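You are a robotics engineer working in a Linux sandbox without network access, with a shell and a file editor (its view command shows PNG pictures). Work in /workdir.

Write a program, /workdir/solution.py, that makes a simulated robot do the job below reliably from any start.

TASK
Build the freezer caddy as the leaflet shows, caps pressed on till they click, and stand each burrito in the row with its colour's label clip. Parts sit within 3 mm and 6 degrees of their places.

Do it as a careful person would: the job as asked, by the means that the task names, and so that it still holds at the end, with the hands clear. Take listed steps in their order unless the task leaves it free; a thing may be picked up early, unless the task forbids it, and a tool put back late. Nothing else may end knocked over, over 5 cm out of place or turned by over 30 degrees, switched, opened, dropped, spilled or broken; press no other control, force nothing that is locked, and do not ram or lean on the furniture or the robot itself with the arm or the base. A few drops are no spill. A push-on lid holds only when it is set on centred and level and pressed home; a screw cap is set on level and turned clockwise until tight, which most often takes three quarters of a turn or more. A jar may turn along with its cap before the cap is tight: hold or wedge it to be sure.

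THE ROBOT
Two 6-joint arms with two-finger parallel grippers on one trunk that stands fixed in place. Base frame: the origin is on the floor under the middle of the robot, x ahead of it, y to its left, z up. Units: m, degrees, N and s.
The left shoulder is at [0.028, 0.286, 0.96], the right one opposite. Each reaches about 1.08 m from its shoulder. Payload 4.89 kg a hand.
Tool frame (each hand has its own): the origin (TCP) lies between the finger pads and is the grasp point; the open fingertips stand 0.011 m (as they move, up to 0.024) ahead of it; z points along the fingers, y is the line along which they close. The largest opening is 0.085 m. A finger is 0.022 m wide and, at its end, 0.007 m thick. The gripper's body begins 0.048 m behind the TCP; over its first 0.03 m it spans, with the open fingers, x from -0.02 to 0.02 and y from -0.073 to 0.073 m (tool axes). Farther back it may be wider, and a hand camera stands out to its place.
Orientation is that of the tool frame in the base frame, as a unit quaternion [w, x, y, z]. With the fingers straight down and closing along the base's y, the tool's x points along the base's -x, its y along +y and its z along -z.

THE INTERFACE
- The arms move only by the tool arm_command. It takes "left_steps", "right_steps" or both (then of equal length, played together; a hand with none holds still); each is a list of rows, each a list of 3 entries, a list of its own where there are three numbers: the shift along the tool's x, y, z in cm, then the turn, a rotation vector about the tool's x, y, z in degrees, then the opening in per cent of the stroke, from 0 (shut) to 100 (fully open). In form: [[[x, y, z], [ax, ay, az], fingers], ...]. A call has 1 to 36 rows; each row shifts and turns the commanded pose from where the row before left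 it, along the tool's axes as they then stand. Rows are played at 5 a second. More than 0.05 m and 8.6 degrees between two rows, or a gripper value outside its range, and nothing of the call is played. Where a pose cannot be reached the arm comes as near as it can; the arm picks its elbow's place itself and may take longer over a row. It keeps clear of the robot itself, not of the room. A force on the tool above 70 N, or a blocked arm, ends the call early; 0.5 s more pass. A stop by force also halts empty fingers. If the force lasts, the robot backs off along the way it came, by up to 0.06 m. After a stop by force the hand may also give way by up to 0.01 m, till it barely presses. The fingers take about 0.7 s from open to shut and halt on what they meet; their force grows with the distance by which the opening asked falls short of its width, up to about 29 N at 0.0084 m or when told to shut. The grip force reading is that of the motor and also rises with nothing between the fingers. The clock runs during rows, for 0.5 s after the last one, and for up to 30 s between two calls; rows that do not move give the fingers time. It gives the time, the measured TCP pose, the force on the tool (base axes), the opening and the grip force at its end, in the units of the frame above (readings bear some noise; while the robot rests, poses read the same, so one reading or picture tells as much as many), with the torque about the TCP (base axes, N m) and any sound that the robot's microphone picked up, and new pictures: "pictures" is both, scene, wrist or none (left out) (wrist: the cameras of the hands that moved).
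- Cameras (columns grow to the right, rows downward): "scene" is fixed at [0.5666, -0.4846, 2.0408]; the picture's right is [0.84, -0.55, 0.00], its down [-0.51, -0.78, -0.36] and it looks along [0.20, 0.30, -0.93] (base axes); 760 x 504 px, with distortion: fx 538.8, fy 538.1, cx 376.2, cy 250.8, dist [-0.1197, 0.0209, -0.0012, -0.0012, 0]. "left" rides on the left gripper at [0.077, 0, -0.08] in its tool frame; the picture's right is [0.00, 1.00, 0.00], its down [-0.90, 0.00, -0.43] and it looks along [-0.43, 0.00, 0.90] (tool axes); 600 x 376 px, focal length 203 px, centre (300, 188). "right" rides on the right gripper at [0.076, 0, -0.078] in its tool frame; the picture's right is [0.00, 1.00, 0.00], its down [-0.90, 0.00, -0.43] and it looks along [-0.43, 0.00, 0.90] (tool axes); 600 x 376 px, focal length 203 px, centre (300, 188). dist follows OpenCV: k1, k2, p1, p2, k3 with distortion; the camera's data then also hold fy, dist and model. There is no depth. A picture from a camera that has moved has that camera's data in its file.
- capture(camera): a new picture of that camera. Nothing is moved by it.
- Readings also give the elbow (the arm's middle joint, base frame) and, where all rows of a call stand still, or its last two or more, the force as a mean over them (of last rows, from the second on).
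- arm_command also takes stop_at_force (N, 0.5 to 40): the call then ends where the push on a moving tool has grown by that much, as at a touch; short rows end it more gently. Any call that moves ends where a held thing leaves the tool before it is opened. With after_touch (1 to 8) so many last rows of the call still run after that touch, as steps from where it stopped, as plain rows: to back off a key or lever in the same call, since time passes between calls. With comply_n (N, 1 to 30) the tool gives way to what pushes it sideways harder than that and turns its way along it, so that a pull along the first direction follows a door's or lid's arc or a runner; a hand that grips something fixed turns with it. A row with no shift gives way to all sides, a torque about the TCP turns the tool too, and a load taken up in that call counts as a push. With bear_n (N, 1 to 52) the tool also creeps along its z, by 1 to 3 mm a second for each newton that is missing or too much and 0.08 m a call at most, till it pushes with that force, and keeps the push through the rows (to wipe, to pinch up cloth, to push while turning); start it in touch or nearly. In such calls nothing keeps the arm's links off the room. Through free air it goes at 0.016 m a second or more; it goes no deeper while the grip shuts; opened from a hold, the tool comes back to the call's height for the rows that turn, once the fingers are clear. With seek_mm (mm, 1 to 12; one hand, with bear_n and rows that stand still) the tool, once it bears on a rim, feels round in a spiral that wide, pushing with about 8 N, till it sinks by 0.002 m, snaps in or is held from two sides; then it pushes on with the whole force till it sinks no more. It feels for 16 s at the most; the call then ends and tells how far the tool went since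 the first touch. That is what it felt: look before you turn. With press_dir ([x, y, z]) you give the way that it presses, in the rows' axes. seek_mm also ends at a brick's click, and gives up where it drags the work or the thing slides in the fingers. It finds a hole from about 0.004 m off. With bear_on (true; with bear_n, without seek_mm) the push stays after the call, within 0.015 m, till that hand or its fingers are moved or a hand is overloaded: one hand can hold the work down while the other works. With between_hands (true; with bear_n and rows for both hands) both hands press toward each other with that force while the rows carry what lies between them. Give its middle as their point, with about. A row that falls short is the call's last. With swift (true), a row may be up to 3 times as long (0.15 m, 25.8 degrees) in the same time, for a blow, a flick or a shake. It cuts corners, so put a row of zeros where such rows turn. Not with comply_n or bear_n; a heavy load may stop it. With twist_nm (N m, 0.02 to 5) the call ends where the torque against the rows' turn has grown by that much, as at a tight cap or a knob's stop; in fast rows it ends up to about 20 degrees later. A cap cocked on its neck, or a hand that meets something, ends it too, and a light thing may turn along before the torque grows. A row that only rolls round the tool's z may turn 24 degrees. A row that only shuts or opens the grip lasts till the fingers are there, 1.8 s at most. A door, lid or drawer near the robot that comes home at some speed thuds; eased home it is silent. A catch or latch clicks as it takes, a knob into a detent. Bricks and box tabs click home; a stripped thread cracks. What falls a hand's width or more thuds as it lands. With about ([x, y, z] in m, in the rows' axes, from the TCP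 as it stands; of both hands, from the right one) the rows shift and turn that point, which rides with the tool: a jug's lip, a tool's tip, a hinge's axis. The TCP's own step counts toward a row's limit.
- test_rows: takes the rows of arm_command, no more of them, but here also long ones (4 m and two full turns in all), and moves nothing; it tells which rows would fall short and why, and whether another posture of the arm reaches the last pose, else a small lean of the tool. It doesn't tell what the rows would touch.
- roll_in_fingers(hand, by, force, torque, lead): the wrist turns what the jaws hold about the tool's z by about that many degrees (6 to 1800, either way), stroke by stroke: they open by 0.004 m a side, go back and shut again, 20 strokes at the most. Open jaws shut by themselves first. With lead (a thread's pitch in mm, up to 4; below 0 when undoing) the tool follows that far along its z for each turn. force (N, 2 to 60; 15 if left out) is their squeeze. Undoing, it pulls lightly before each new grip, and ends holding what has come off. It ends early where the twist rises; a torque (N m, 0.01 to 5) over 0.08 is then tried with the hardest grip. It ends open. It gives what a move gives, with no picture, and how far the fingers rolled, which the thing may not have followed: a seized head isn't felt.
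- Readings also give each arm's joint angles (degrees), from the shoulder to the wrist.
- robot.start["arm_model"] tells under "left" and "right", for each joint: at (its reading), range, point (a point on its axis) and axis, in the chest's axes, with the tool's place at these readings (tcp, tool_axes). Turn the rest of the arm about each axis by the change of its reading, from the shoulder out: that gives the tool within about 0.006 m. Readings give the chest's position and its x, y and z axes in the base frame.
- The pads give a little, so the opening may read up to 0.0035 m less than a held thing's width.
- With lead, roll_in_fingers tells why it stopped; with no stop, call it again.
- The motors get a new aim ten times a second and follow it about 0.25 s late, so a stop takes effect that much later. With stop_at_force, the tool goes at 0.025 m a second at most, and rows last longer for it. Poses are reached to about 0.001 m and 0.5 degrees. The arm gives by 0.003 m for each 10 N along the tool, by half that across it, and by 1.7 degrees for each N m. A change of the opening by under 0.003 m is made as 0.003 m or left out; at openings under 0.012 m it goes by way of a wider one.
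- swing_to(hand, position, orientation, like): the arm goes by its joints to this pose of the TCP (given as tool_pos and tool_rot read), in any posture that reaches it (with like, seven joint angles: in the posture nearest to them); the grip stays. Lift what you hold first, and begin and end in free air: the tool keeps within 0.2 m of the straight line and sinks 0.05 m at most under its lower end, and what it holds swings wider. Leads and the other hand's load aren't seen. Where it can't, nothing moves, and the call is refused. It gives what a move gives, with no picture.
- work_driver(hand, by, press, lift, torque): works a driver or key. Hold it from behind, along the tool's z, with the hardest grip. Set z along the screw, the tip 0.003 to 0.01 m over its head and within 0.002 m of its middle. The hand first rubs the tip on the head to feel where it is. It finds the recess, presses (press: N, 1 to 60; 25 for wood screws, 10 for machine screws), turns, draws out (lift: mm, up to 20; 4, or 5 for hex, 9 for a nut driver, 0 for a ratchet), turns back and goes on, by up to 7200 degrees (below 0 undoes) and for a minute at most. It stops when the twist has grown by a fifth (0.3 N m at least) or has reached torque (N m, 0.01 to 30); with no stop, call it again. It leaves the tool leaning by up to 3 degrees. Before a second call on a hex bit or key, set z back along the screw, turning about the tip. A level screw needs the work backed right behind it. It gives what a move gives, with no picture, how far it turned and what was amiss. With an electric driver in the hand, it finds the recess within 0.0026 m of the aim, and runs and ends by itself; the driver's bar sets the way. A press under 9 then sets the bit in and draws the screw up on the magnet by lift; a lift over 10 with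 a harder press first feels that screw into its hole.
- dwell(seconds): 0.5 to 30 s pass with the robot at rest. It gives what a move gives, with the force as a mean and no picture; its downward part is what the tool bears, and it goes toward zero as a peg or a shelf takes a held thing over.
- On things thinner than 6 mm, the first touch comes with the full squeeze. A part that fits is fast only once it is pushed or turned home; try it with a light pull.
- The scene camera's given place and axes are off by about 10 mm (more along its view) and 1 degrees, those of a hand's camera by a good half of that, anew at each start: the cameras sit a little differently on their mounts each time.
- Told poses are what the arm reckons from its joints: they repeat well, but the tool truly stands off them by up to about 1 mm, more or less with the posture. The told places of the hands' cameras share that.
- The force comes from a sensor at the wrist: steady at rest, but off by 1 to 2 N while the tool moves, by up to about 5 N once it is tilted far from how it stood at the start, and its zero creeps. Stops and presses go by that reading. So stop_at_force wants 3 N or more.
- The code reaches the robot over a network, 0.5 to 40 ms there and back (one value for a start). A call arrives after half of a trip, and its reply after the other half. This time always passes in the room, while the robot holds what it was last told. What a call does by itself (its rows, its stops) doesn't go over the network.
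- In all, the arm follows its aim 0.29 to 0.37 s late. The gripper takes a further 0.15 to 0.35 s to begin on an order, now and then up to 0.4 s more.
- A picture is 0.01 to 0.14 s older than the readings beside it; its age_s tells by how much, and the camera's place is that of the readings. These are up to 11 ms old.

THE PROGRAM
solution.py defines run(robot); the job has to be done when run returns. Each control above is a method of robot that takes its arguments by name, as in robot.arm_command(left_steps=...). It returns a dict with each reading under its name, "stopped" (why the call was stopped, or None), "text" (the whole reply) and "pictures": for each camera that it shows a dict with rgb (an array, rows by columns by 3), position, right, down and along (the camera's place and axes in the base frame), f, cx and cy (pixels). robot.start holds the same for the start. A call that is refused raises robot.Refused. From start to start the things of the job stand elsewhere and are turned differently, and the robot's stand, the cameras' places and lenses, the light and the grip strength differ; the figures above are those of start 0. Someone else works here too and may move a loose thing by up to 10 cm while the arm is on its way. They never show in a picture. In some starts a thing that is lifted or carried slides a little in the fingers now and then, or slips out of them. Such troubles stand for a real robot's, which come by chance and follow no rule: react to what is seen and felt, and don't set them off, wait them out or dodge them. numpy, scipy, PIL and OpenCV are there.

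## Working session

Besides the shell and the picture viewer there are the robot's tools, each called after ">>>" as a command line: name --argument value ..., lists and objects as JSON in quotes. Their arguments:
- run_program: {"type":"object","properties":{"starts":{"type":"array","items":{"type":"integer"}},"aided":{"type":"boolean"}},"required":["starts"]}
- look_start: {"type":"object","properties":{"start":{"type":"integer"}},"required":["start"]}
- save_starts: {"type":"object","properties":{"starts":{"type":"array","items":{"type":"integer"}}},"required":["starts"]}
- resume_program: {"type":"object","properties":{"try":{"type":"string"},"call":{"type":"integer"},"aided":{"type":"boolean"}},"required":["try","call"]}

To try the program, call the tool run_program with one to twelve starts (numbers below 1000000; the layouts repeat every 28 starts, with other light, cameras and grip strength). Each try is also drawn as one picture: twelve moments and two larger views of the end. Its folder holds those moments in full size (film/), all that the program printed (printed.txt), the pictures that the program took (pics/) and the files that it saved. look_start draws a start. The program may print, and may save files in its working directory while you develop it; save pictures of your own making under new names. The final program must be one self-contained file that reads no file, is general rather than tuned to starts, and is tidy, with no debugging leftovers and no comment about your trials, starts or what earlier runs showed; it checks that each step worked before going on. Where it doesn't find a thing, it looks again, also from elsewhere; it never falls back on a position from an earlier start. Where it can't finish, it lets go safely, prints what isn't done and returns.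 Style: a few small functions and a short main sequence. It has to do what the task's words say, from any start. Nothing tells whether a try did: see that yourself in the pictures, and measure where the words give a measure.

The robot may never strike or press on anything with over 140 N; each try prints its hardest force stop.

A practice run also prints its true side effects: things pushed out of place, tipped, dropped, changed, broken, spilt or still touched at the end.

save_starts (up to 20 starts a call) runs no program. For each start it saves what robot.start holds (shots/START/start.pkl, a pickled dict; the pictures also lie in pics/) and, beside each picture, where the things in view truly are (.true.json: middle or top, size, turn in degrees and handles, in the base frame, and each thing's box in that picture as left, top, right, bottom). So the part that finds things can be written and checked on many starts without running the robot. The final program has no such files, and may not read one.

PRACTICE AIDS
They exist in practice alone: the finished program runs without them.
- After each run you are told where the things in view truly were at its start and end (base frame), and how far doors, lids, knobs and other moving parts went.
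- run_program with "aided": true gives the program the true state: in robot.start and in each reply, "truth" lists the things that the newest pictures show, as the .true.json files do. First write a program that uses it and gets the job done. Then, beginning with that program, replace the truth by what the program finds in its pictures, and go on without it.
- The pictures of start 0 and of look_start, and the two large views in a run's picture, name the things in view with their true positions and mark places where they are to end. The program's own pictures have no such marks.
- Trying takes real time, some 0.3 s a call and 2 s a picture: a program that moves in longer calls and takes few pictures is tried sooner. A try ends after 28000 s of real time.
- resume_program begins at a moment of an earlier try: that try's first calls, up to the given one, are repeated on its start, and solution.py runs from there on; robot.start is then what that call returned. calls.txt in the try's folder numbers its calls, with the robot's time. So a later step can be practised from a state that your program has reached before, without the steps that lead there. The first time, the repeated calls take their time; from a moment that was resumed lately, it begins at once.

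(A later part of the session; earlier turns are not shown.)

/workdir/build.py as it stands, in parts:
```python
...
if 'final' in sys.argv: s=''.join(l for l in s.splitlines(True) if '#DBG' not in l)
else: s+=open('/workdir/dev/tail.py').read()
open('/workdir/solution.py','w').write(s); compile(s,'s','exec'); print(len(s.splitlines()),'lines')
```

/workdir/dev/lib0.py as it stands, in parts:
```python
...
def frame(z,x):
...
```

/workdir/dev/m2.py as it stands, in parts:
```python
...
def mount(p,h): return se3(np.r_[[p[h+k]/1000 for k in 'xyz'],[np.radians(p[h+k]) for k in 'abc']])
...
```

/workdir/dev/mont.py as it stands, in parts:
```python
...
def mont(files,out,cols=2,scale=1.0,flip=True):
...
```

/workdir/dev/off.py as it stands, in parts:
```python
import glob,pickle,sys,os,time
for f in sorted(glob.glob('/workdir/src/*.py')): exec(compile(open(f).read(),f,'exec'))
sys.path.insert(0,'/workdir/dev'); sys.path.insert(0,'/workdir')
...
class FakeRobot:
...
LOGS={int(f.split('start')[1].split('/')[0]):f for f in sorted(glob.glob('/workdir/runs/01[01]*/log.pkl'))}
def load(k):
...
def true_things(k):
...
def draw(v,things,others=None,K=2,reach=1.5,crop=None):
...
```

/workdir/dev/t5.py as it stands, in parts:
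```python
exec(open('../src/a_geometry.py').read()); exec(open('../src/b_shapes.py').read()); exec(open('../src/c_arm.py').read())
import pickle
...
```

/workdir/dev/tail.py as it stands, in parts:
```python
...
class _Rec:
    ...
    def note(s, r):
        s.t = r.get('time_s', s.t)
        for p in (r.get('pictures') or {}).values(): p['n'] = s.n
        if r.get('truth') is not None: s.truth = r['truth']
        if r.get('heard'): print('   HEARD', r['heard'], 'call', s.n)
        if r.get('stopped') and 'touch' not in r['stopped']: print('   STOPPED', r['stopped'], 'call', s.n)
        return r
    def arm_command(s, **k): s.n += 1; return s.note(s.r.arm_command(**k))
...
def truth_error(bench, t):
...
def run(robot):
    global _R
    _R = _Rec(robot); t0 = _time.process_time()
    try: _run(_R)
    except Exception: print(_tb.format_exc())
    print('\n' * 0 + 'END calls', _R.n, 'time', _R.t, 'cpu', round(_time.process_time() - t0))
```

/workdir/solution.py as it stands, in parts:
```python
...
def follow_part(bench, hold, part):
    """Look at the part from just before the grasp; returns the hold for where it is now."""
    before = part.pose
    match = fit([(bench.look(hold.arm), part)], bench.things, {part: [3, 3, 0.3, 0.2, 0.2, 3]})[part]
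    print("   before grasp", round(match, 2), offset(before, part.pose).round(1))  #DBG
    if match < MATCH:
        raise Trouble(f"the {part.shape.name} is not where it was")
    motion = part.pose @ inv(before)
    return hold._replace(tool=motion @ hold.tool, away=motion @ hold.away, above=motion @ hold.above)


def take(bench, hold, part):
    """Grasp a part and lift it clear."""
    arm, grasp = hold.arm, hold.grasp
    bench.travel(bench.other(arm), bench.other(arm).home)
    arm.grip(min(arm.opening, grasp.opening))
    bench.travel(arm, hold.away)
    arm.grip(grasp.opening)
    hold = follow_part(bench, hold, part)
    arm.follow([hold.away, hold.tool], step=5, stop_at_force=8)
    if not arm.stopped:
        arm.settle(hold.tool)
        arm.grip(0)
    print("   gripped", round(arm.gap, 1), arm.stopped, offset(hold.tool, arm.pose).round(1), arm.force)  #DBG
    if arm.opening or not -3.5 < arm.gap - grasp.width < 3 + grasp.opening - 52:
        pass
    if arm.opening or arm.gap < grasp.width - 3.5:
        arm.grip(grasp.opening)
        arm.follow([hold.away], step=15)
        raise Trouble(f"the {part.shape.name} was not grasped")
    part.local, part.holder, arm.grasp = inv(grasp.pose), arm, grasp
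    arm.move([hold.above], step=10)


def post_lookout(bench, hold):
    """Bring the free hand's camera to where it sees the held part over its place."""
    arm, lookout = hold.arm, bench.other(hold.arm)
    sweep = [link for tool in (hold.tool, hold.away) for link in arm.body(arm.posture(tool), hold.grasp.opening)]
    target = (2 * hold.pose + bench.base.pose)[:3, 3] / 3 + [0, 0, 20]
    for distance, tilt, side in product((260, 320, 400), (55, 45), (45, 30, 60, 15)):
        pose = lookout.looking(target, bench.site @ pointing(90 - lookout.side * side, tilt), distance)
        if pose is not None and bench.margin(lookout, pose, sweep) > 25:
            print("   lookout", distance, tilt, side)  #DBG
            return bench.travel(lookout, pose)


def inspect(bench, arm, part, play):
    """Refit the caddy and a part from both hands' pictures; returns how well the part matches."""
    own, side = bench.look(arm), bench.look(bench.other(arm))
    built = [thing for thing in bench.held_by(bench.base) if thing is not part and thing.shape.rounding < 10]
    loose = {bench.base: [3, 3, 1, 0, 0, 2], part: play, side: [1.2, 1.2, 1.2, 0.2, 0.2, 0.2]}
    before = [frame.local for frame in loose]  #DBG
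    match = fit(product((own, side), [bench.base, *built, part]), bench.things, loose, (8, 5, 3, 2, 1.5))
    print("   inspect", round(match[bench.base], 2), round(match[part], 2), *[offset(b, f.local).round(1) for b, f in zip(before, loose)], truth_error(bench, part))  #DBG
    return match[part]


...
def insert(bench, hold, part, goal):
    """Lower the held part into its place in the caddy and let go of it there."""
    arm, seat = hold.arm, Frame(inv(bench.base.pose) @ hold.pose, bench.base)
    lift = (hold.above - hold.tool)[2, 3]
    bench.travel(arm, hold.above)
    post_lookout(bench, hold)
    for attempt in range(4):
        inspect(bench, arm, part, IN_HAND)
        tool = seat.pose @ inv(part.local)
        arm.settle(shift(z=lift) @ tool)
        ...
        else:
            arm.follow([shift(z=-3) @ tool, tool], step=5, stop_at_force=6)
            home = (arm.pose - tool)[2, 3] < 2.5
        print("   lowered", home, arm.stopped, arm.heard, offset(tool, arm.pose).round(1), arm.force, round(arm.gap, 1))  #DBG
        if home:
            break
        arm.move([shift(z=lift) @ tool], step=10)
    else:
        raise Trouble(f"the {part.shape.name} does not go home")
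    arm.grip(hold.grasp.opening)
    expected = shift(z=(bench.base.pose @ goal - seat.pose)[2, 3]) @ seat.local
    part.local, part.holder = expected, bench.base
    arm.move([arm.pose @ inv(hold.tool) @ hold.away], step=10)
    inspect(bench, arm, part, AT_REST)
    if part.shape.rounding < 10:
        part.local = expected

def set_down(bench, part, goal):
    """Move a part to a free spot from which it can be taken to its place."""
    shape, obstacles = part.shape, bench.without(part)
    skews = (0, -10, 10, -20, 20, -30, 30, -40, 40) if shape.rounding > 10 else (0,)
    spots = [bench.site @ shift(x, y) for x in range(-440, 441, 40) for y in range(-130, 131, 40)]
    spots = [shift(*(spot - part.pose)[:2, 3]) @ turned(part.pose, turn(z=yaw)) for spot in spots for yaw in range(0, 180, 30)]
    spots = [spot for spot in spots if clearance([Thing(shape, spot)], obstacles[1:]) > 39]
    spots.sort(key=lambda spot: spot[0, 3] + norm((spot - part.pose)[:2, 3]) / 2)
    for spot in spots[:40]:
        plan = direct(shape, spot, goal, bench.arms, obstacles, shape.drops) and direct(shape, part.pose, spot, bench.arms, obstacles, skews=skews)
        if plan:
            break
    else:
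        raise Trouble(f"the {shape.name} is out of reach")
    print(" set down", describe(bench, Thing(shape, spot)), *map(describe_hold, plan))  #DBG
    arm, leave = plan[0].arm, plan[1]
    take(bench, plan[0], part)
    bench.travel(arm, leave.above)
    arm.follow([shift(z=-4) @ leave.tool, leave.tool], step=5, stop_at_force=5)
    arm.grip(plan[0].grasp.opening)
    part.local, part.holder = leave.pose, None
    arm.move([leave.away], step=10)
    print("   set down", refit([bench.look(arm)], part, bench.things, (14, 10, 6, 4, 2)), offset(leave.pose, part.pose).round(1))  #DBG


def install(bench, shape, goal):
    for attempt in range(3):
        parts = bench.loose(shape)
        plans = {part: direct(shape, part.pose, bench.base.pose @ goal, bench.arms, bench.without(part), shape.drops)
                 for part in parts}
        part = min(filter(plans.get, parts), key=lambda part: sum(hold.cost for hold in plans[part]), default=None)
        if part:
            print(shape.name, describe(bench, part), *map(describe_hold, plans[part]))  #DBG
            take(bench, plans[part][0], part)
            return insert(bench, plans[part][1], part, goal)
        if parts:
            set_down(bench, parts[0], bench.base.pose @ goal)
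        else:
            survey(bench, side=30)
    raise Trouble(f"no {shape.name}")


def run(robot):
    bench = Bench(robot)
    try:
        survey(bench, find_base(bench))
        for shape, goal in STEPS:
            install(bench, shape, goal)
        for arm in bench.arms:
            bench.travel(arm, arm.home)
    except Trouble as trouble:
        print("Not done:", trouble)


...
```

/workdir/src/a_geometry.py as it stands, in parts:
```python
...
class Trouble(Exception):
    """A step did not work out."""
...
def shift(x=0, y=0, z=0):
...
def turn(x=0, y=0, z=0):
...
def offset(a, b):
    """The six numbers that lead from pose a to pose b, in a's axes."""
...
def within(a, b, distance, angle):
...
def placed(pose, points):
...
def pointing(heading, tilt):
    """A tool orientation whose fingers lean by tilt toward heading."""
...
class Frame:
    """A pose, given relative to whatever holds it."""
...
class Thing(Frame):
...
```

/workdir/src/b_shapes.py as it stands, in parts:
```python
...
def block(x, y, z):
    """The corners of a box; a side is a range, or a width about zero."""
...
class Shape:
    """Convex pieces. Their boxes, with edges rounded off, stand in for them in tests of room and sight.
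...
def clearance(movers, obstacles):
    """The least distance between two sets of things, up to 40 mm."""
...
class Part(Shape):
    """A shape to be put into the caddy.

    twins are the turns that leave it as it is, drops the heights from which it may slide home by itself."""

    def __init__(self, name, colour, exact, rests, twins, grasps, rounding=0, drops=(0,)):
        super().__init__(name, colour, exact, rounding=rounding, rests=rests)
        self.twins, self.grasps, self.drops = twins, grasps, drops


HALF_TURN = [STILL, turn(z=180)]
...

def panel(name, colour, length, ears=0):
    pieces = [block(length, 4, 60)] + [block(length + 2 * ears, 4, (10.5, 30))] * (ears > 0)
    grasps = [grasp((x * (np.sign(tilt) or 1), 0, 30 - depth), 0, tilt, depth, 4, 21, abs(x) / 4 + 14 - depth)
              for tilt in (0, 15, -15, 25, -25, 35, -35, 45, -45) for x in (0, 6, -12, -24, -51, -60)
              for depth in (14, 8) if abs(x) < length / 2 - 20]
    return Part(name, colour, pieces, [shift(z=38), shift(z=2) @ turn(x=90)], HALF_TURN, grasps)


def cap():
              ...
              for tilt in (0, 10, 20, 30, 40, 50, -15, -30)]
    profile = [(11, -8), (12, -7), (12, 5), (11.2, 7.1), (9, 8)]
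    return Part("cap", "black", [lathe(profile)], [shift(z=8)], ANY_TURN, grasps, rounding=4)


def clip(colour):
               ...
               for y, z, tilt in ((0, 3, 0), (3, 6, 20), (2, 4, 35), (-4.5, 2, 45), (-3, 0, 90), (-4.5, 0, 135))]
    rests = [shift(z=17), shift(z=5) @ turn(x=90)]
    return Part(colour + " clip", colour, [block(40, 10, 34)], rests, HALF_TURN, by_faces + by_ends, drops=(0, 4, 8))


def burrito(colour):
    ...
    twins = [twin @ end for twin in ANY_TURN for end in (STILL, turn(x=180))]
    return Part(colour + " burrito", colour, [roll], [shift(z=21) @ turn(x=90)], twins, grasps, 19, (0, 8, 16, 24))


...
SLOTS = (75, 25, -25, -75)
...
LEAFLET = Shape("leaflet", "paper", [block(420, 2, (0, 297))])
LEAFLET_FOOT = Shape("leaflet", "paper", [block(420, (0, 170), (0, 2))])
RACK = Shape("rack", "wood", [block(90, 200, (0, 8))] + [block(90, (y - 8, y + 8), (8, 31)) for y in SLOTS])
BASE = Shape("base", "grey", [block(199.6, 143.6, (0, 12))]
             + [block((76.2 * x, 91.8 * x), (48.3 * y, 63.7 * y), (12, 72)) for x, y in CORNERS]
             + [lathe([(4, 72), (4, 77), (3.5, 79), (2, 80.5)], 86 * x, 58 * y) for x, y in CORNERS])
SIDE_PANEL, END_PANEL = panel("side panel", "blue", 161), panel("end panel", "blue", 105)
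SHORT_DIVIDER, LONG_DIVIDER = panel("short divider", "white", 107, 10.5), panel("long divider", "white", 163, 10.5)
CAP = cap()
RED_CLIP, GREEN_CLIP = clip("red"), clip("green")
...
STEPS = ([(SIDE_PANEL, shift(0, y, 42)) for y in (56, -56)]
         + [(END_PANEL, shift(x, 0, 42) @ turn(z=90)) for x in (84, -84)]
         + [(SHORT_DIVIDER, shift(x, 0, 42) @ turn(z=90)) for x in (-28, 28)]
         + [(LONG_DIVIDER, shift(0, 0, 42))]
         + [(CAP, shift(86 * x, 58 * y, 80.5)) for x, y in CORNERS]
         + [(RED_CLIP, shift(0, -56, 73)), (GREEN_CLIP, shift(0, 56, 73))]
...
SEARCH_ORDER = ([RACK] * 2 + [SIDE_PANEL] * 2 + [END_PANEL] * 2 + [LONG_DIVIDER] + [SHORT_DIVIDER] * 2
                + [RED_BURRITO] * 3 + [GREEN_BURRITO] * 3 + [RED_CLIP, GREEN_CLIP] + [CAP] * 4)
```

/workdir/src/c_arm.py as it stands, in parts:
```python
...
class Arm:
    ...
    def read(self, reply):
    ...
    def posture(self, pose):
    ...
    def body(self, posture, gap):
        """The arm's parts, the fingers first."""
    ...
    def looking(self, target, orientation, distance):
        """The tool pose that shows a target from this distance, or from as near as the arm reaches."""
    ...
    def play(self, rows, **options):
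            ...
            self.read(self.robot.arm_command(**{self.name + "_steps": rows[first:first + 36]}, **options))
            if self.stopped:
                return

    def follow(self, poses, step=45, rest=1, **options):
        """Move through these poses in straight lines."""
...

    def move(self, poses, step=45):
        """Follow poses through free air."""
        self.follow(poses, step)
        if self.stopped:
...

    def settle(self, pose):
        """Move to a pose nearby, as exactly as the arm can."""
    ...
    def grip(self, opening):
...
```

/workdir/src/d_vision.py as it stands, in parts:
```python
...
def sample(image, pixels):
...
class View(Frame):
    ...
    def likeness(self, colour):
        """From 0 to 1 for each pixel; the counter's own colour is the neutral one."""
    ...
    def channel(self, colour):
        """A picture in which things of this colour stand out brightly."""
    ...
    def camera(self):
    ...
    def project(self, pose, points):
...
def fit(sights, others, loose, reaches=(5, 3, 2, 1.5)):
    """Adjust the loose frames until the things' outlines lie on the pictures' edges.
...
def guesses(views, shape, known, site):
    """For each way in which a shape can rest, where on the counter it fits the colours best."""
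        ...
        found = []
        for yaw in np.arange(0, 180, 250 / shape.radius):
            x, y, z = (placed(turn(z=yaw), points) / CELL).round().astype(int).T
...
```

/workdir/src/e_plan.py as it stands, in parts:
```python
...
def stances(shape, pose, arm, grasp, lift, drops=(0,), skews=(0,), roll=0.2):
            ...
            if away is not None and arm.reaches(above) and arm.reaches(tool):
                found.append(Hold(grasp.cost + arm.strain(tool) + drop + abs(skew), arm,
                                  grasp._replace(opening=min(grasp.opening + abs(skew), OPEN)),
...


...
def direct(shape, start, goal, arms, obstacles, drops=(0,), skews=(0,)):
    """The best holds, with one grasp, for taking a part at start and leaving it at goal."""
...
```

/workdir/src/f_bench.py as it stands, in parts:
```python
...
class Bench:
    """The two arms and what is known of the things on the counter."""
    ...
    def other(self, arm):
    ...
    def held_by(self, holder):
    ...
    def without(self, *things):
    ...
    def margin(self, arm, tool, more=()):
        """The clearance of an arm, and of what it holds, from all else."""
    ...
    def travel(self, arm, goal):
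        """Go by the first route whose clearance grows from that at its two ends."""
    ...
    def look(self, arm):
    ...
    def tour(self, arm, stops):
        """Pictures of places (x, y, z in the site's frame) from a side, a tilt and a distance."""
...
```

View /workdir/v/a.png

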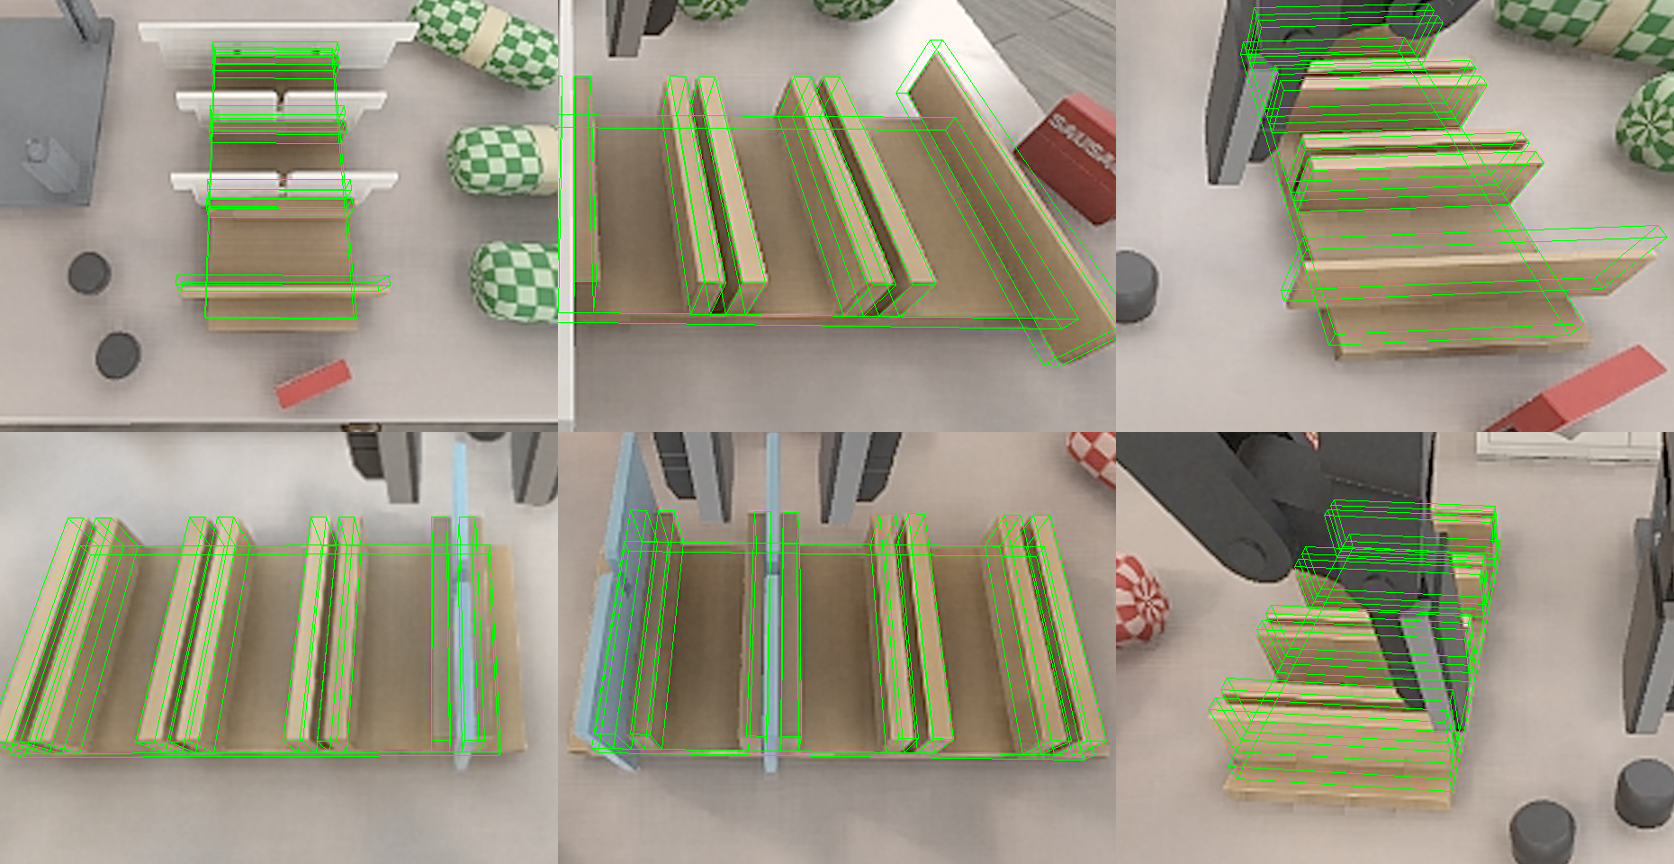

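```bash
cd /workdir; python - <<'E'
def sub(p,*pairs):
    p='/workdir/src/'+p; s=open(p).read()
    for a,b in pairs:
        assert a in s,(p,a); s=s.replace(a,b)
    open(p,'w').write(s)
sub('b_shapes.py',
('[(11, -8), (12, -7), (12, 5), (11.2, 7.1), (9, 8)]','[(12, -8), (12, 6.3), (11.5, 7.5), (10.3, 8)]'),
('''RACK = Shape("rack", "wood", [block(90, 200, (0, 8))] + [block(90, (y - 8, y + 8), (8, 31)) for y in SLOTS])''',
 '''RACK = Shape("rack", "wood", [block(90, 200, (0, 8))] + [block(90, (y - 9, y + 9), (8, 31)) for y in SLOTS],
             [block(116, (-77, -73), (8, 33))])'''),
('''    twins are the turns that leave it as it is, drops the heights from which it may slide home by itself."""

    def __init__(self, name, colour, exact, rests, twins, grasps, rounding=0, drops=(0,)):
        super().__init__(name, colour, exact, rounding=rounding, rests=rests)
        self.twins, self.grasps, self.drops = twins, grasps, drops
''','''    twins are the turns that leave it as it is, marks the paler points that tell its top from its bottom.
    drops are the heights from which it may slide home, skews the angles by which closing fingers may turn it."""

    def __init__(self, name, colour, exact, rests, twins, grasps, marks=(), rounding=0, drops=(0,), skews=()):
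        super().__init__(name, colour, exact, rounding=rounding, rests=rests)
        self.twins, self.grasps, self.marks, self.drops = twins, grasps, np.array(marks, float), drops
        self.skews = [0, *skews, *np.negative(skews)]
'''),
("def panel(name, colour, length, ears=0):","def panel(name, colour, length, notches, ears=0):"),
("    return Part(name, colour, pieces, [shift(z=38), shift(z=2) @ turn(x=90)], HALF_TURN, grasps)",
 """    marks = [(x, 0, z) for x, depth in notches for z in np.linspace(depth, np.sign(depth) * 27, 5)]
    return Part(name, colour, pieces, [shift(z=38), shift(z=2) @ turn(x=90)], HALF_TURN, grasps, marks, skews=(3, 6))"""),
("rests, HALF_TURN, by_faces + by_ends, drops=(0, 4, 8))","rests, HALF_TURN, by_faces + by_ends, label, drops=(0, 4, 8))"),
("    rests = [shift(z=17), shift(z=5) @ turn(x=90)]\n","    rests = [shift(z=17), shift(z=5) @ turn(x=90)]\n    label = list(product(range(-14, 15, 2), (5,), (7, 9, 11)))\n"),
("twins, grasps, 19, (0, 8, 16, 24))","twins, grasps,\n                rounding=19, drops=(0, 8, 16, 24), skews=(10, 20, 30, 40))"),
('''SIDE_PANEL, END_PANEL = panel("side panel", "blue", 161), panel("end panel", "blue", 105)
SHORT_DIVIDER, LONG_DIVIDER = panel("short divider", "white", 107, 10.5), panel("long divider", "white", 163, 10.5)
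''','''SIDE_PANEL = panel("side panel", "blue", 161, [(-28, 13), (28, 13)])
END_PANEL = panel("end panel", "blue", 105, [(0, 13)])
SHORT_DIVIDER = panel("short divider", "white", 107, [(0, 3)], ears=10.5)
LONG_DIVIDER = panel("long divider", "white", 163, [(-28, -3), (28, -3)], ears=10.5)
'''))
sub('d_vision.py',("np.arange(0, 180, 250 / shape.radius)","np.arange(-90, 90, 250 / shape.radius)"))
sub('c_arm.py',('''        if self.stopped:
            raise Trouble(f"the {self.name} arm stopped: {self.stopped}")
''','''        if self.stopped or not within(self.pose, poses[-1], 5, 3):
            raise Trouble(f"the {self.name} arm did not arrive: {self.stopped or 'it fell short'}")
'''))
sub('e_plan.py',("drop + abs(skew), arm,","drop + 2 * abs(skew), arm,"))
E
cat > src/g_survey.py <<'E'


# ---------------------------------------------------------------- finding things

FIRST_LOOKS = [(100, 0, 0, 0, 25, 430), (200, 0, 0, 30, 15, 450), (0, -80, 0, 15, 10, 450)]
AROUND_BASE = [(0, 0, 30, 0, 10, 270), (0, 0, 30, 80, 15, 280), (0, 0, 30, -60, 20, 280), (0, 0, 30, 45, 55, 280)]
OVER_COUNTER = [(200, -60, 0, 0, 5, 380), (420, 20, 0, 0, 15, 400), (260, 110, 0, 0, 25, 360)]
MATCH = 0.35  # the share of its outline that a thing must show


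def refit(views, thing, others, reaches=(6, 4, 3, 2)):
    """Fit a thing that rests on the counter; returns how well it matches."""
    return fit(product(views, [thing]), others, {thing: [5, 5, 0.2, 0.1, 0.1, 4]}, reaches)[thing]


def calibrate(base, arm, views):
    """Fit the bare base together with the place of the arm's camera."""
    loose = {base: [10, 10, 2, 0, 0, 4], arm.mount: [6, 6, 10, 1, 1, 1]}
    fit(product(views, [base]), [], loose, (14, 14, 12, 8, 5, 3))
    sights = [(view, thing) for view in views for thing in (base, view.robot_parts[-1])]
    return fit(sights, [], loose, (5, 3, 2, 1.5, 1.5))[base]


def find_base(bench):
    """Find the base and the leaflet, and calibrate the cameras on the way. Returns the pictures."""
    views = {arm: [] for arm in bench.arms}
    for stop in FIRST_LOOKS:
        for arm in bench.arms:
            views[arm] += bench.tour(arm, [stop])
        seen = sum(views.values(), [])
        base = Thing(BASE, next(guesses(seen, BASE, [], bench.site)))
        if refit(seen, base, [], (12, 8, 5)) > 0.1:
            break
    bench.base, bench.site = base, base.pose
    leaflet = Thing(LEAFLET, bench.site @ shift(0, 171) @ turn(x=-30))
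    bench.things += [base, leaflet, Thing(LEAFLET_FOOT, turn(x=30), leaflet)]
    for arm in reversed(bench.arms):
        views[arm] += bench.tour(arm, AROUND_BASE)
        match = calibrate(base, arm, views[arm])
        print("cal", arm.name, round(match, 2), offset(arm.told_mount, arm.mount.local).round(1), offset(bench.site, bench.base.pose).round(1))  #DBG
        if match < MATCH:
            raise Trouble("the caddy's base was not found")
    return [view for arm in bench.arms for view in views[arm][:-1]]


def right_way_up(views, part):
    """The pose of a lying part, turned so that its marks are where the pictures show it paler."""
    def depth_of_colour(pose):
        return sum(sample(view.channel(part.shape.colour), view.project(pose, part.shape.marks)[None]).mean()
                   for view in views)
    return min((part.pose, part.pose @ turn(y=180)), key=depth_of_colour)


def candidates(bench, views, shape):
    """Poses worth trying for a shape: by its colour, and in or on the racks."""
    poses, racks = list(guesses(views, shape, bench.things, bench.site)), bench.loose(RACK)
    if shape is RACK:
        return [poses[0] @ shift(y=y) for y in range(-21, 22, 7)]
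    if shape.radius > 60:
        slots = [rack.pose @ shift(0, y, 38) for rack in racks for y in SLOTS]
        return poses + [slot for slot in slots if all(norm((thing.pose - slot)[:3, 3]) > 20 for thing in bench.things)]
    return poses + [shift(z=8) @ pose for pose in poses if clearance([Thing(shape, pose)], racks) < 6]


def search(bench, views, shape):
    """Look for one more thing of this shape."""
    things = [Thing(shape, pose) for pose in candidates(bench, views, shape)]
    matches = {thing: refit(views, thing, bench.things) for thing in things}
    best = max(matches, key=matches.get)
    if matches[best] > MATCH:
        if best.pose[2, 2] < 0.5 and len(shape.marks):
            best.local = right_way_up(views, best)
        bench.things.append(best)
    print("  found" if best in bench.things else "  NOT found", shape.name, np.sort(list(matches.values()))[::-1][:3], describe(bench, best))  #DBG


def update(bench, views):
    """Check what is known against the pictures and search them for what is missing."""
    for thing in bench.held_by(None):
        if thing.shape in SEARCH_ORDER and refit(views, thing, bench.things) < MATCH:
            print("  lost", thing.shape.name, describe(bench, thing))  #DBG
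            bench.things.remove(thing)
    for shape in dict.fromkeys(SEARCH_ORDER):
        for _ in range(SEARCH_ORDER.count(shape) - sum(thing.shape is shape for thing in bench.things)):
            search(bench, views, shape)


def survey(bench, views=(), side=0):
    """Look over the whole counter."""
    stops = [(x, y, z, side, tilt, distance) for x, y, z, _, tilt, distance in OVER_COUNTER]
    update(bench, [*views, *(view for arm in bench.arms for view in bench.tour(arm, stops))])
E
sed -i 's/^    if shape.radius > 60:/    if shape.colour in ("blue", "white"):/' src/g_survey.py
cat > src/h_handle.py <<'E'


# ---------------------------------------------------------------- handling

def follow_part(bench, hold, part):
    """Look at the part with the hand that is about to grasp it; returns the hold for where it is now."""
    before = part.pose
    match = refit([bench.look(hold.arm)], part, bench.things, (8, 5, 3, 2))
    print("   before grasp", round(match, 2), offset(before, part.pose).round(1))  #DBG
    if match < MATCH:
        bench.things.remove(part)
        raise Trouble(f"the {part.shape.name} is not where it was")
    motion = part.pose @ inv(before)
    return hold._replace(tool=motion @ hold.tool, away=motion @ hold.away, above=motion @ hold.above)


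def take(bench, hold, part):
    """Grasp a part and lift it clear."""
    arm, grasp = hold.arm, hold.grasp
    bench.travel(bench.other(arm), bench.other(arm).home)
    arm.grip(min(arm.opening, grasp.opening))
    bench.travel(arm, hold.away)
    arm.grip(grasp.opening)
    hold = follow_part(bench, hold, part)
    try:
        arm.move([hold.away, hold.tool], step=5, stop_at_force=8)
        if not within(hold.tool, follow_part(bench, hold, part).tool, 5, 8):
            raise Trouble(f"the {part.shape.name} has moved")
        arm.settle(hold.tool)
        arm.grip(0)
        print("   gripped", round(arm.gap, 1), offset(hold.tool, arm.pose).round(1), arm.force)  #DBG
        if arm.gap < grasp.width - 3.5:
            raise Trouble(f"the {part.shape.name} was not grasped")
    except Trouble:
        arm.grip(grasp.opening)
        arm.follow([hold.away], step=15)
        raise
    part.local, part.holder, arm.grasp = inv(grasp.pose), arm, grasp
    arm.move([hold.above], step=10)


def post_lookout(bench, hold):
    """Bring the free hand's camera to where it sees the held part over its place."""
    arm, lookout = hold.arm, bench.other(hold.arm)
    sweep = [link for tool in (hold.tool, hold.away) for link in arm.body(arm.posture(tool), hold.grasp.opening)]
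    target = (2 * hold.pose + bench.base.pose)[:3, 3] / 3 + [0, 0, 20]
    for distance, tilt, side in product((260, 320, 400), (55, 45), (45, 30, 60, 15)):
        pose = lookout.looking(target, bench.site @ pointing(90 - lookout.side * side, tilt), distance)
        if pose is not None and bench.margin(lookout, pose, sweep) > 25:
            print("   lookout", distance, tilt, side)  #DBG
            return bench.travel(lookout, pose)


def inspect(bench, arm, part, play):
    """Refit the caddy and a part from both hands' pictures; returns how well the part matches."""
    own, side = bench.look(arm), bench.look(bench.other(arm))
    built = [thing for thing in bench.held_by(bench.base) if thing is not part and thing.shape.rounding < 10]
    loose = {bench.base: [3, 3, 1, 0, 0, 2], part: play, side: [1.2, 1.2, 1.2, 0.2, 0.2, 0.2]}
    before = [frame.local for frame in loose]  #DBG
    match = fit(product((own, side), [bench.base, *built, part]), bench.things, loose, (8, 5, 3, 2, 1.5))
    print("   inspect @%d" % own.n, round(match[bench.base], 2), round(match[part], 2), *[offset(b, f.local).round(1) for b, f in zip(before, loose)][:2], truth_error(bench, part))  #DBG
    return match[part]


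def lower(arm, part, tool):
    """Push the held part straight down; tells whether it went home."""
    if part.shape is CAP:
        arm.follow([shift(z=-14) @ tool], step=5, stop_at_force=22)
        return "snap" in arm.heard
    arm.follow([shift(z=-3) @ tool, tool], step=5, stop_at_force=6)
    return (arm.pose - tool)[2, 3] < 4.5


def insert(bench, hold, part, goal):
    """Lower the held part into its place in the caddy and let go of it there."""
    arm, seat = hold.arm, Frame(inv(bench.base.pose) @ hold.pose, bench.base)
    lift = (hold.above - hold.tool)[2, 3]
    bench.travel(arm, hold.above)
    post_lookout(bench, hold)
    for attempt in range(4):
        inspect(bench, arm, part, [5, 0.3, 5, 0.3, 0.2 if part.shape is CAP else 6, 0.3])
        tool = seat.pose @ inv(part.local)
        arm.settle(shift(z=lift) @ tool)
        home = lower(arm, part, tool)
        print("   lowered" if home else "   JAMMED", bool(arm.stopped), arm.heard, offset(tool, arm.pose).round(1), arm.force, round(arm.gap, 1))  #DBG
        if arm.gap < hold.grasp.width - 3.5:
            raise Trouble(f"the {part.shape.name} slipped out")
        if home:
            break
        arm.move([shift(z=lift) @ tool], step=10)
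    else:
        raise Trouble(f"the {part.shape.name} does not go home")
    arm.grip(hold.grasp.opening)
    expected = shift(z=(goal - seat.local)[2, 3]) @ seat.local
    part.local, part.holder = expected, bench.base
    arm.move([arm.pose @ inv(hold.tool) @ hold.away], step=10)
    inspect(bench, arm, part, [2, 2, 2, 2, 2, 2] if part.shape.rounding < 10 else [4, 4, 2, 5, 5, 0])
    if part.shape.rounding < 10:
        part.local = expected


def free_spots(bench, part):
    """Poses in which a part could rest on the counter, the handiest first."""
    shape, obstacles = part.shape, bench.without(part)[1:]
    places = [bench.site @ shift(x, y) for x in range(-440, 441, 40) for y in range(-130, 131, 40)]
    space = lambda place: min(thing.shape.distance(placed(inv(thing.pose) @ place, np.array([[0, 0, 20]])))[0] for thing in obstacles)
    cost = lambda place: place[0, 3] + norm((place - part.pose)[:2, 3]) / 2 + 6 * max(shape.radius + 60 - space(place), 0)
    for place, rest, yaw in product(sorted(places, key=cost)[:6], shape.rests, range(0, 360 if len(shape.marks) else 180, 30)):
        if clearance([Thing(shape, place @ turn(z=yaw) @ rest)], obstacles) > 15:
            yield place @ turn(z=yaw) @ rest


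def put_down(bench, leave, part):
    arm = leave.arm
    bench.travel(arm, leave.above)
    arm.follow([shift(z=-4) @ leave.tool, leave.tool], step=5, stop_at_force=5)
    arm.grip(arm.grasp.opening)
    part.local, part.holder = leave.pose, None
    arm.move([leave.away], step=10)
    match = refit([bench.look(arm)], part, bench.things, (14, 10, 6, 4, 2))
    print("   set down", round(match, 2), offset(leave.pose, part.pose).round(1), truth_error(bench, part))  #DBG
    if match < MATCH:
        raise Trouble(f"the {part.shape.name} did not stay where it was put")


def bring_nearer(bench, part, goal):
    """Move a part to a free spot from which it can be taken to its place."""
    shape, obstacles = part.shape, bench.without(part)
    for spot in free_spots(bench, part):
        plan = (direct(shape, spot, goal, bench.arms, obstacles, shape.drops)
                and direct(shape, part.pose, spot, bench.arms, obstacles, skews=shape.skews))
        if plan:
            print("MOVE", shape.name, describe(bench, part), "to", describe(bench, Thing(shape, spot)), *map(describe_hold, plan))  #DBG
            take(bench, plan[0], part)
            return put_down(bench, plan[1], part)
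    raise Trouble(f"the {shape.name} is out of reach")


def recover(bench, side):
    for arm in bench.arms:
        for part in bench.held_by(arm):
            arm.play([[[0, 0, 0], [0, 0, 0], 0]] * 5)
            if arm.gap > arm.grasp.width - 3.5:
                raise Trouble("still holding")
            bench.things.remove(part)
            arm.grip(20)
    survey(bench, side=side)


def install(bench, shape, goal):
    for attempt in range(5):
        try:
            parts = bench.loose(shape)
            if not parts:
                raise Trouble(f"no {shape.name} in sight")
            for skews in ((0,), shape.skews[:5] if shape.rounding < 10 else (0,)):
                plans = {part: direct(shape, part.pose, bench.base.pose @ goal, bench.arms, bench.without(part), shape.drops, skews)
                         for part in parts}
                part = min(filter(plans.get, parts), key=lambda part: sum(hold.cost for hold in plans[part]), default=None)
                if part:
                    print(shape.name, describe(bench, part), *map(describe_hold, plans[part]))  #DBG
                    take(bench, plans[part][0], part)
                    return insert(bench, plans[part][1], part, goal)
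            bring_nearer(bench, parts[0], bench.base.pose @ goal)
        except Trouble as trouble:
            print("TROUBLE", trouble, "@%d" % _R.n)  #DBG
            recover(bench, (0, 40, -30)[attempt % 3])
    raise Trouble(f"no {shape.name}")


def run(robot):
    bench = Bench(robot)
    try:
        survey(bench, find_base(bench))
        for shape, goal in STEPS:
            install(bench, shape, goal)
        for arm in bench.arms:
            bench.travel(arm, arm.home)
    except Trouble as trouble:
        print("Not done:", trouble)
E
python - <<'E'
p='/workdir/src/c_arm.py'; s=open(p).read()
s=s.replace('''    def move(self, poses, step=45):
        """Follow poses through free air."""
        self.follow(poses, step)''','''    def move(self, poses, step=45, **options):
        """Follow poses through free air."""
        self.follow(poses, step, **options)''')
open(p,'w').write(s)
p='/workdir/src/f_bench.py'; s=open(p).read()
s=''.join(l for l in s.splitlines(True) if '   travel' not in l or '#DBG' not in l)
open(p,'w').write(s)
p='/workdir/dev/tail.py'; s=open(p).read()
s=s.replace("""        if r.get('heard'): print('   HEARD', r['heard'], 'call', s.n)
        if r.get('stopped') and 'touch' not in r['stopped']: print('   STOPPED', r['stopped'], 'call', s.n)
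""","""        if r.get('heard') and r['heard'] != 'snap': print('   HEARD', r['heard'], 'call', s.n)
        if r.get('stopped') and 'as much as was asked' not in r['stopped']: print('   STOPPED', r['stopped'], 'call', s.n)
        odd = [l for l in r.get('text', '').split('\\n') if l and not l.startswith(('left_', 'right_', 'chest', 'time', 'heard', 'stopped', 'picture'))]
        if odd and 'time_s' in r and s.n: print('   TEXT', odd, s.n)
""")
s=s.replace("""    print('\\n' * 0 + 'END calls', _R.n, 'time', _R.t, 'cpu', round(_time.process_time() - t0))""","""    for i in range(2): print('.' * 1 + ' ' * 1500 + '.')
    print('END calls', _R.n, 'time', _R.t, 'cpu', round(_time.process_time() - t0))""")
open(p,'w').write(s)
E
cd dev; cat > t13.py <<'E'
from off import *
def describe(b,t): return ''
def err(t,TT):
    c=[o for o in TT if o.shape.name.split()[-1]==t.shape.name.split()[-1] and (o.shape is t.shape or 'clip' in o.shape.name)]
    if t.shape is RACK: c=[Thing(RACK,o.pose@shift(0,-75*np.sign(o.pose[0,1]),-38)) for o in (max([t for t in TT if t.shape is SIDE_PANEL],key=lambda t:t.pose[0,3]),[t for t in TT if t.shape is LONG_DIVIDER][0])]
    if not c: return ''
    o=min(c,key=lambda o:norm(o.pose[:3,3]-t.pose[:3,3])); d=o.pose[:3,:3].T@(t.pose[:3,3]-o.pose[:3,3]); y=(np.degrees(np.arctan2(t.pose[1,0],t.pose[0,0])-np.arctan2(o.pose[1,0],o.pose[0,0]))+90)%180-90
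    lie=' top%+.0f'%np.degrees(np.arctan2(t.pose[1,2],t.pose[0,2])) if 'clip' in t.shape.name and t.pose[2,2]<.5 else ''
    return ('(%.0f %.0f %.0f|%.0f)'%(*d,y) if norm(d)>2.5 or abs(y)>2.5 else '')+lie
def world(k):
    arms,V=load(k); b=Bench(FakeRobot(k)); b.arms=list(arms.values())
    base=Thing(BASE,next(guesses([V[0],V[8]],BASE,[],b.site))); q=refit([V[0],V[8]],base,[],(12,8,5)); b.base,b.site=base,base.pose
    leaflet=Thing(LEAFLET,b.site@shift(0,171)@turn(x=-30)); b.things+=[base,leaflet,Thing(LEAFLET_FOOT,turn(x=30),leaflet)]
    qs=[calibrate(base,a,[v for v in V if v.arm is a][:5]) for a in b.arms[::-1]]
    vs=[v for i,v in enumerate(V) if i%8!=4]; update(b,vs); return b,vs,[q]+qs
if __name__=='__main__':
  import off; off.describe=describe; off.print=lambda *a,**k:None
  for k in [int(a) for a in sys.argv[1:]] or LOGS:
    t0=time.time(); b,vs,qs=world(k); TT=true_things(k)
    print(k,round(time.time()-t0),np.round(qs,2),len(b.things),' '.join('%s%.0f%s'%(t.shape.name[0]+t.shape.name.split()[-1][0],100*refit(vs,t,b.things,(2,)),err(t,TT)) for t in b.things[4:]),flush=True)
    pickle.dump([(t.shape.name,t.pose) for t in b.things],open('world%d.pkl'%k,'wb'))
E
(OMP_NUM_THREADS=1 python t13.py 0 3 9 11 14 15 > o1.txt 2>&1 &  OMP_NUM_THREADS=1 python t13.py 18 19 22 23 26 > o2.txt 2>&1; wait); cat o1.txt o2.txt
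```

```text
0 18 [0.55 0.75 0.7 ] 25 rr75 rr44(-0 -11 -1|-0) sp86 sp78 ep71 ep59 ld82 sd82 sd82 rb63(2 -1 2|0) rb59(2 -1 1|-1) rb56(0 -1 1|4) gb67 gb68 gb72(2 1 -1|2) rc87 gc77 cc96 cc93 cc100 cc95
3 15 [0.26 0.73 0.64] 22 rr35(-0 -13 -1|-0) sp85 sp78 ep83 ep71 sd46 rb62(-0 -1 3|-1) rb60 rb58 gb64 gb61(2 -0 1|1) gb64 rc82 gc74(-0 1 -0|-4) cc98 cc89 cc90 cc51
9 18 [0.58 0.74 0.76] 25 rr44(1 -11 0|-0) rr47(-1 -12 -0|0) sp89 sp93 ep89 ep76 ld78 sd77 sd76 rb60(-1 0 3|-0) rb54 rb58(-3 0 2|2) gb61(1 1 2|1) gb71 gb61 rc83(1 1 1|3) gc73 cc95 cc96 cc98 cc68
11 19 [0.36 0.69 0.8 ] 25 rr48(1 -12 1|-0) rr49(-0 -12 -0|-0) sp92 sp89 ep88 ep79 ld85 sd84 sd77 rb63(0 0 3|-0) rb49 rb67 gb68 gb85 gb70 rc87 gc88(-0 1 1|-3) cc98 cc99 cc99 cc100
14 19 [0.58 0.79 0.65] 25 rr43(-1 -12 1|-0) rr49(1 -13 0|-0) sp89 sp79 ep88 ep73 ld80 sd82 sd79 rb56(-1 1 3|-1) rb50 rb63(-4 1 1|2) gb53 gb65 gb66 rc75 gc71 cc96 cc97 cc97 cc97
15 19 [0.59 0.7  0.76] 25 rr46(-2 -13 1|-0) rr50(-1 -13 0|0) sp87 sp82 ep75 ep72 ld74 sd70 sd66 rb57 rb60(-3 1 3|-0) rb62(0 0 3|-0) gb63 gb57 gb65 rc91 top+15 gc59 cc93 cc89 cc91 cc93
18 20 [0.27 0.76 0.69] 25 rr42(0 -12 -0|-0) rr39(-1 -13 -1|-0) sp90 sp87 ep82 ep77 ld80 sd81 sd77 rb54 rb56 rb62 gb72 gb60 gb74 rc93 gc93 top-63 cc99 cc96 cc98 cc97
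19 18 [0.64 0.81 0.68] 25 rr43(-0 -12 -1|-0) rr46(-1 -13 -1|-0) sp83 sp77 ep83 ep68 ld86 sd81 sd82 rb52 rb51 rb52(-2 -0 2|1) gb54 gb65 gb68(1 -0 -0|3) rc94 gc85 cc92 cc100 cc96 cc97
22 18 [0.59 0.73 0.67] 25 rr40(0 -11 -1|-0) rr44(-1 -11 -0|-0) sp89 sp83 ep87 ep73 ld87 sd84 sd82 rb60(1 0 3|-1) rb54 rb56 gb57(1 -1 2|0) gb63 gb71(-0 -1 -2|3) rc75(1 -1 -3|10) top-139 gc83 cc99 cc100 cc100 cc81
23 19 [0.44 0.72 0.7 ] 25 rr36(-0 -11 -1|-0) rr44(-2 -11 -1|0) sp86 sp83 ep80 ep75 ld89 sd84 sd82 rb58 rb62 rb59(-2 1 0|2) gb53 gb59 gb63 rc88 top+2 gc71 cc92 cc92 cc83 cc80
26 20 [0.55 0.74 0.64] 25 rr51(-1 -11 1|-1) rr44(-1 -12 0|-0) sp82 sp67 ep67(-3 1 0|0) ep54 ld85 sd86 sd80 rb56 rb49 rb65 gb72 gb68(1 1 3|-1) gb75(2 1 3|3) rc88(3 -0 1|-3) gc80 cc97 cc97 cc90 cc63
```

```bash
cd /workdir/dev; cat > t29.py <<'E'
from t13 import *
import off; off.describe=describe
b,vs,qs=world(3); TT=true_things(3)
W=[t for t in TT if t.shape.colour=='white']
ims=[]
for v in (vs[7],vs[8],vs[11],vs[13]):
    ims+=[draw(v,W,b.things+W,K=1),cv2.cvtColor((v.likeness('white')*255).astype('u1'),cv2.COLOR_GRAY2BGR)[::-1,::-1].copy(),cv2.cvtColor((v.likeness('wood')*255).astype('u1'),cv2.COLOR_GRAY2BGR)[::-1,::-1].copy()]
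mont(ims,'/workdir/v/a.png',3,.9,flip=False)
E
OMP_NUM_THREADS=1 python t29.py | head -12
```

```text
  found rack [0.39 0.38 0.38] 
  NOT found rack [0.35 0.35 0.34] 
  found side panel [0.84 0.73 0.73] 
  found side panel [0.76 0.76 0.58] 
  found end panel [0.81 0.71 0.1 ] 
  found end panel [0.71 0.   0.  ] 
  NOT found long divider [0.31 0.22] 
  found short divider [0.43 0.15] 
  NOT found short divider [0.15 0.06] 
  found red burrito [0.63] 
  found red burrito [0.6] 
  found red burrito [0.58] 
```

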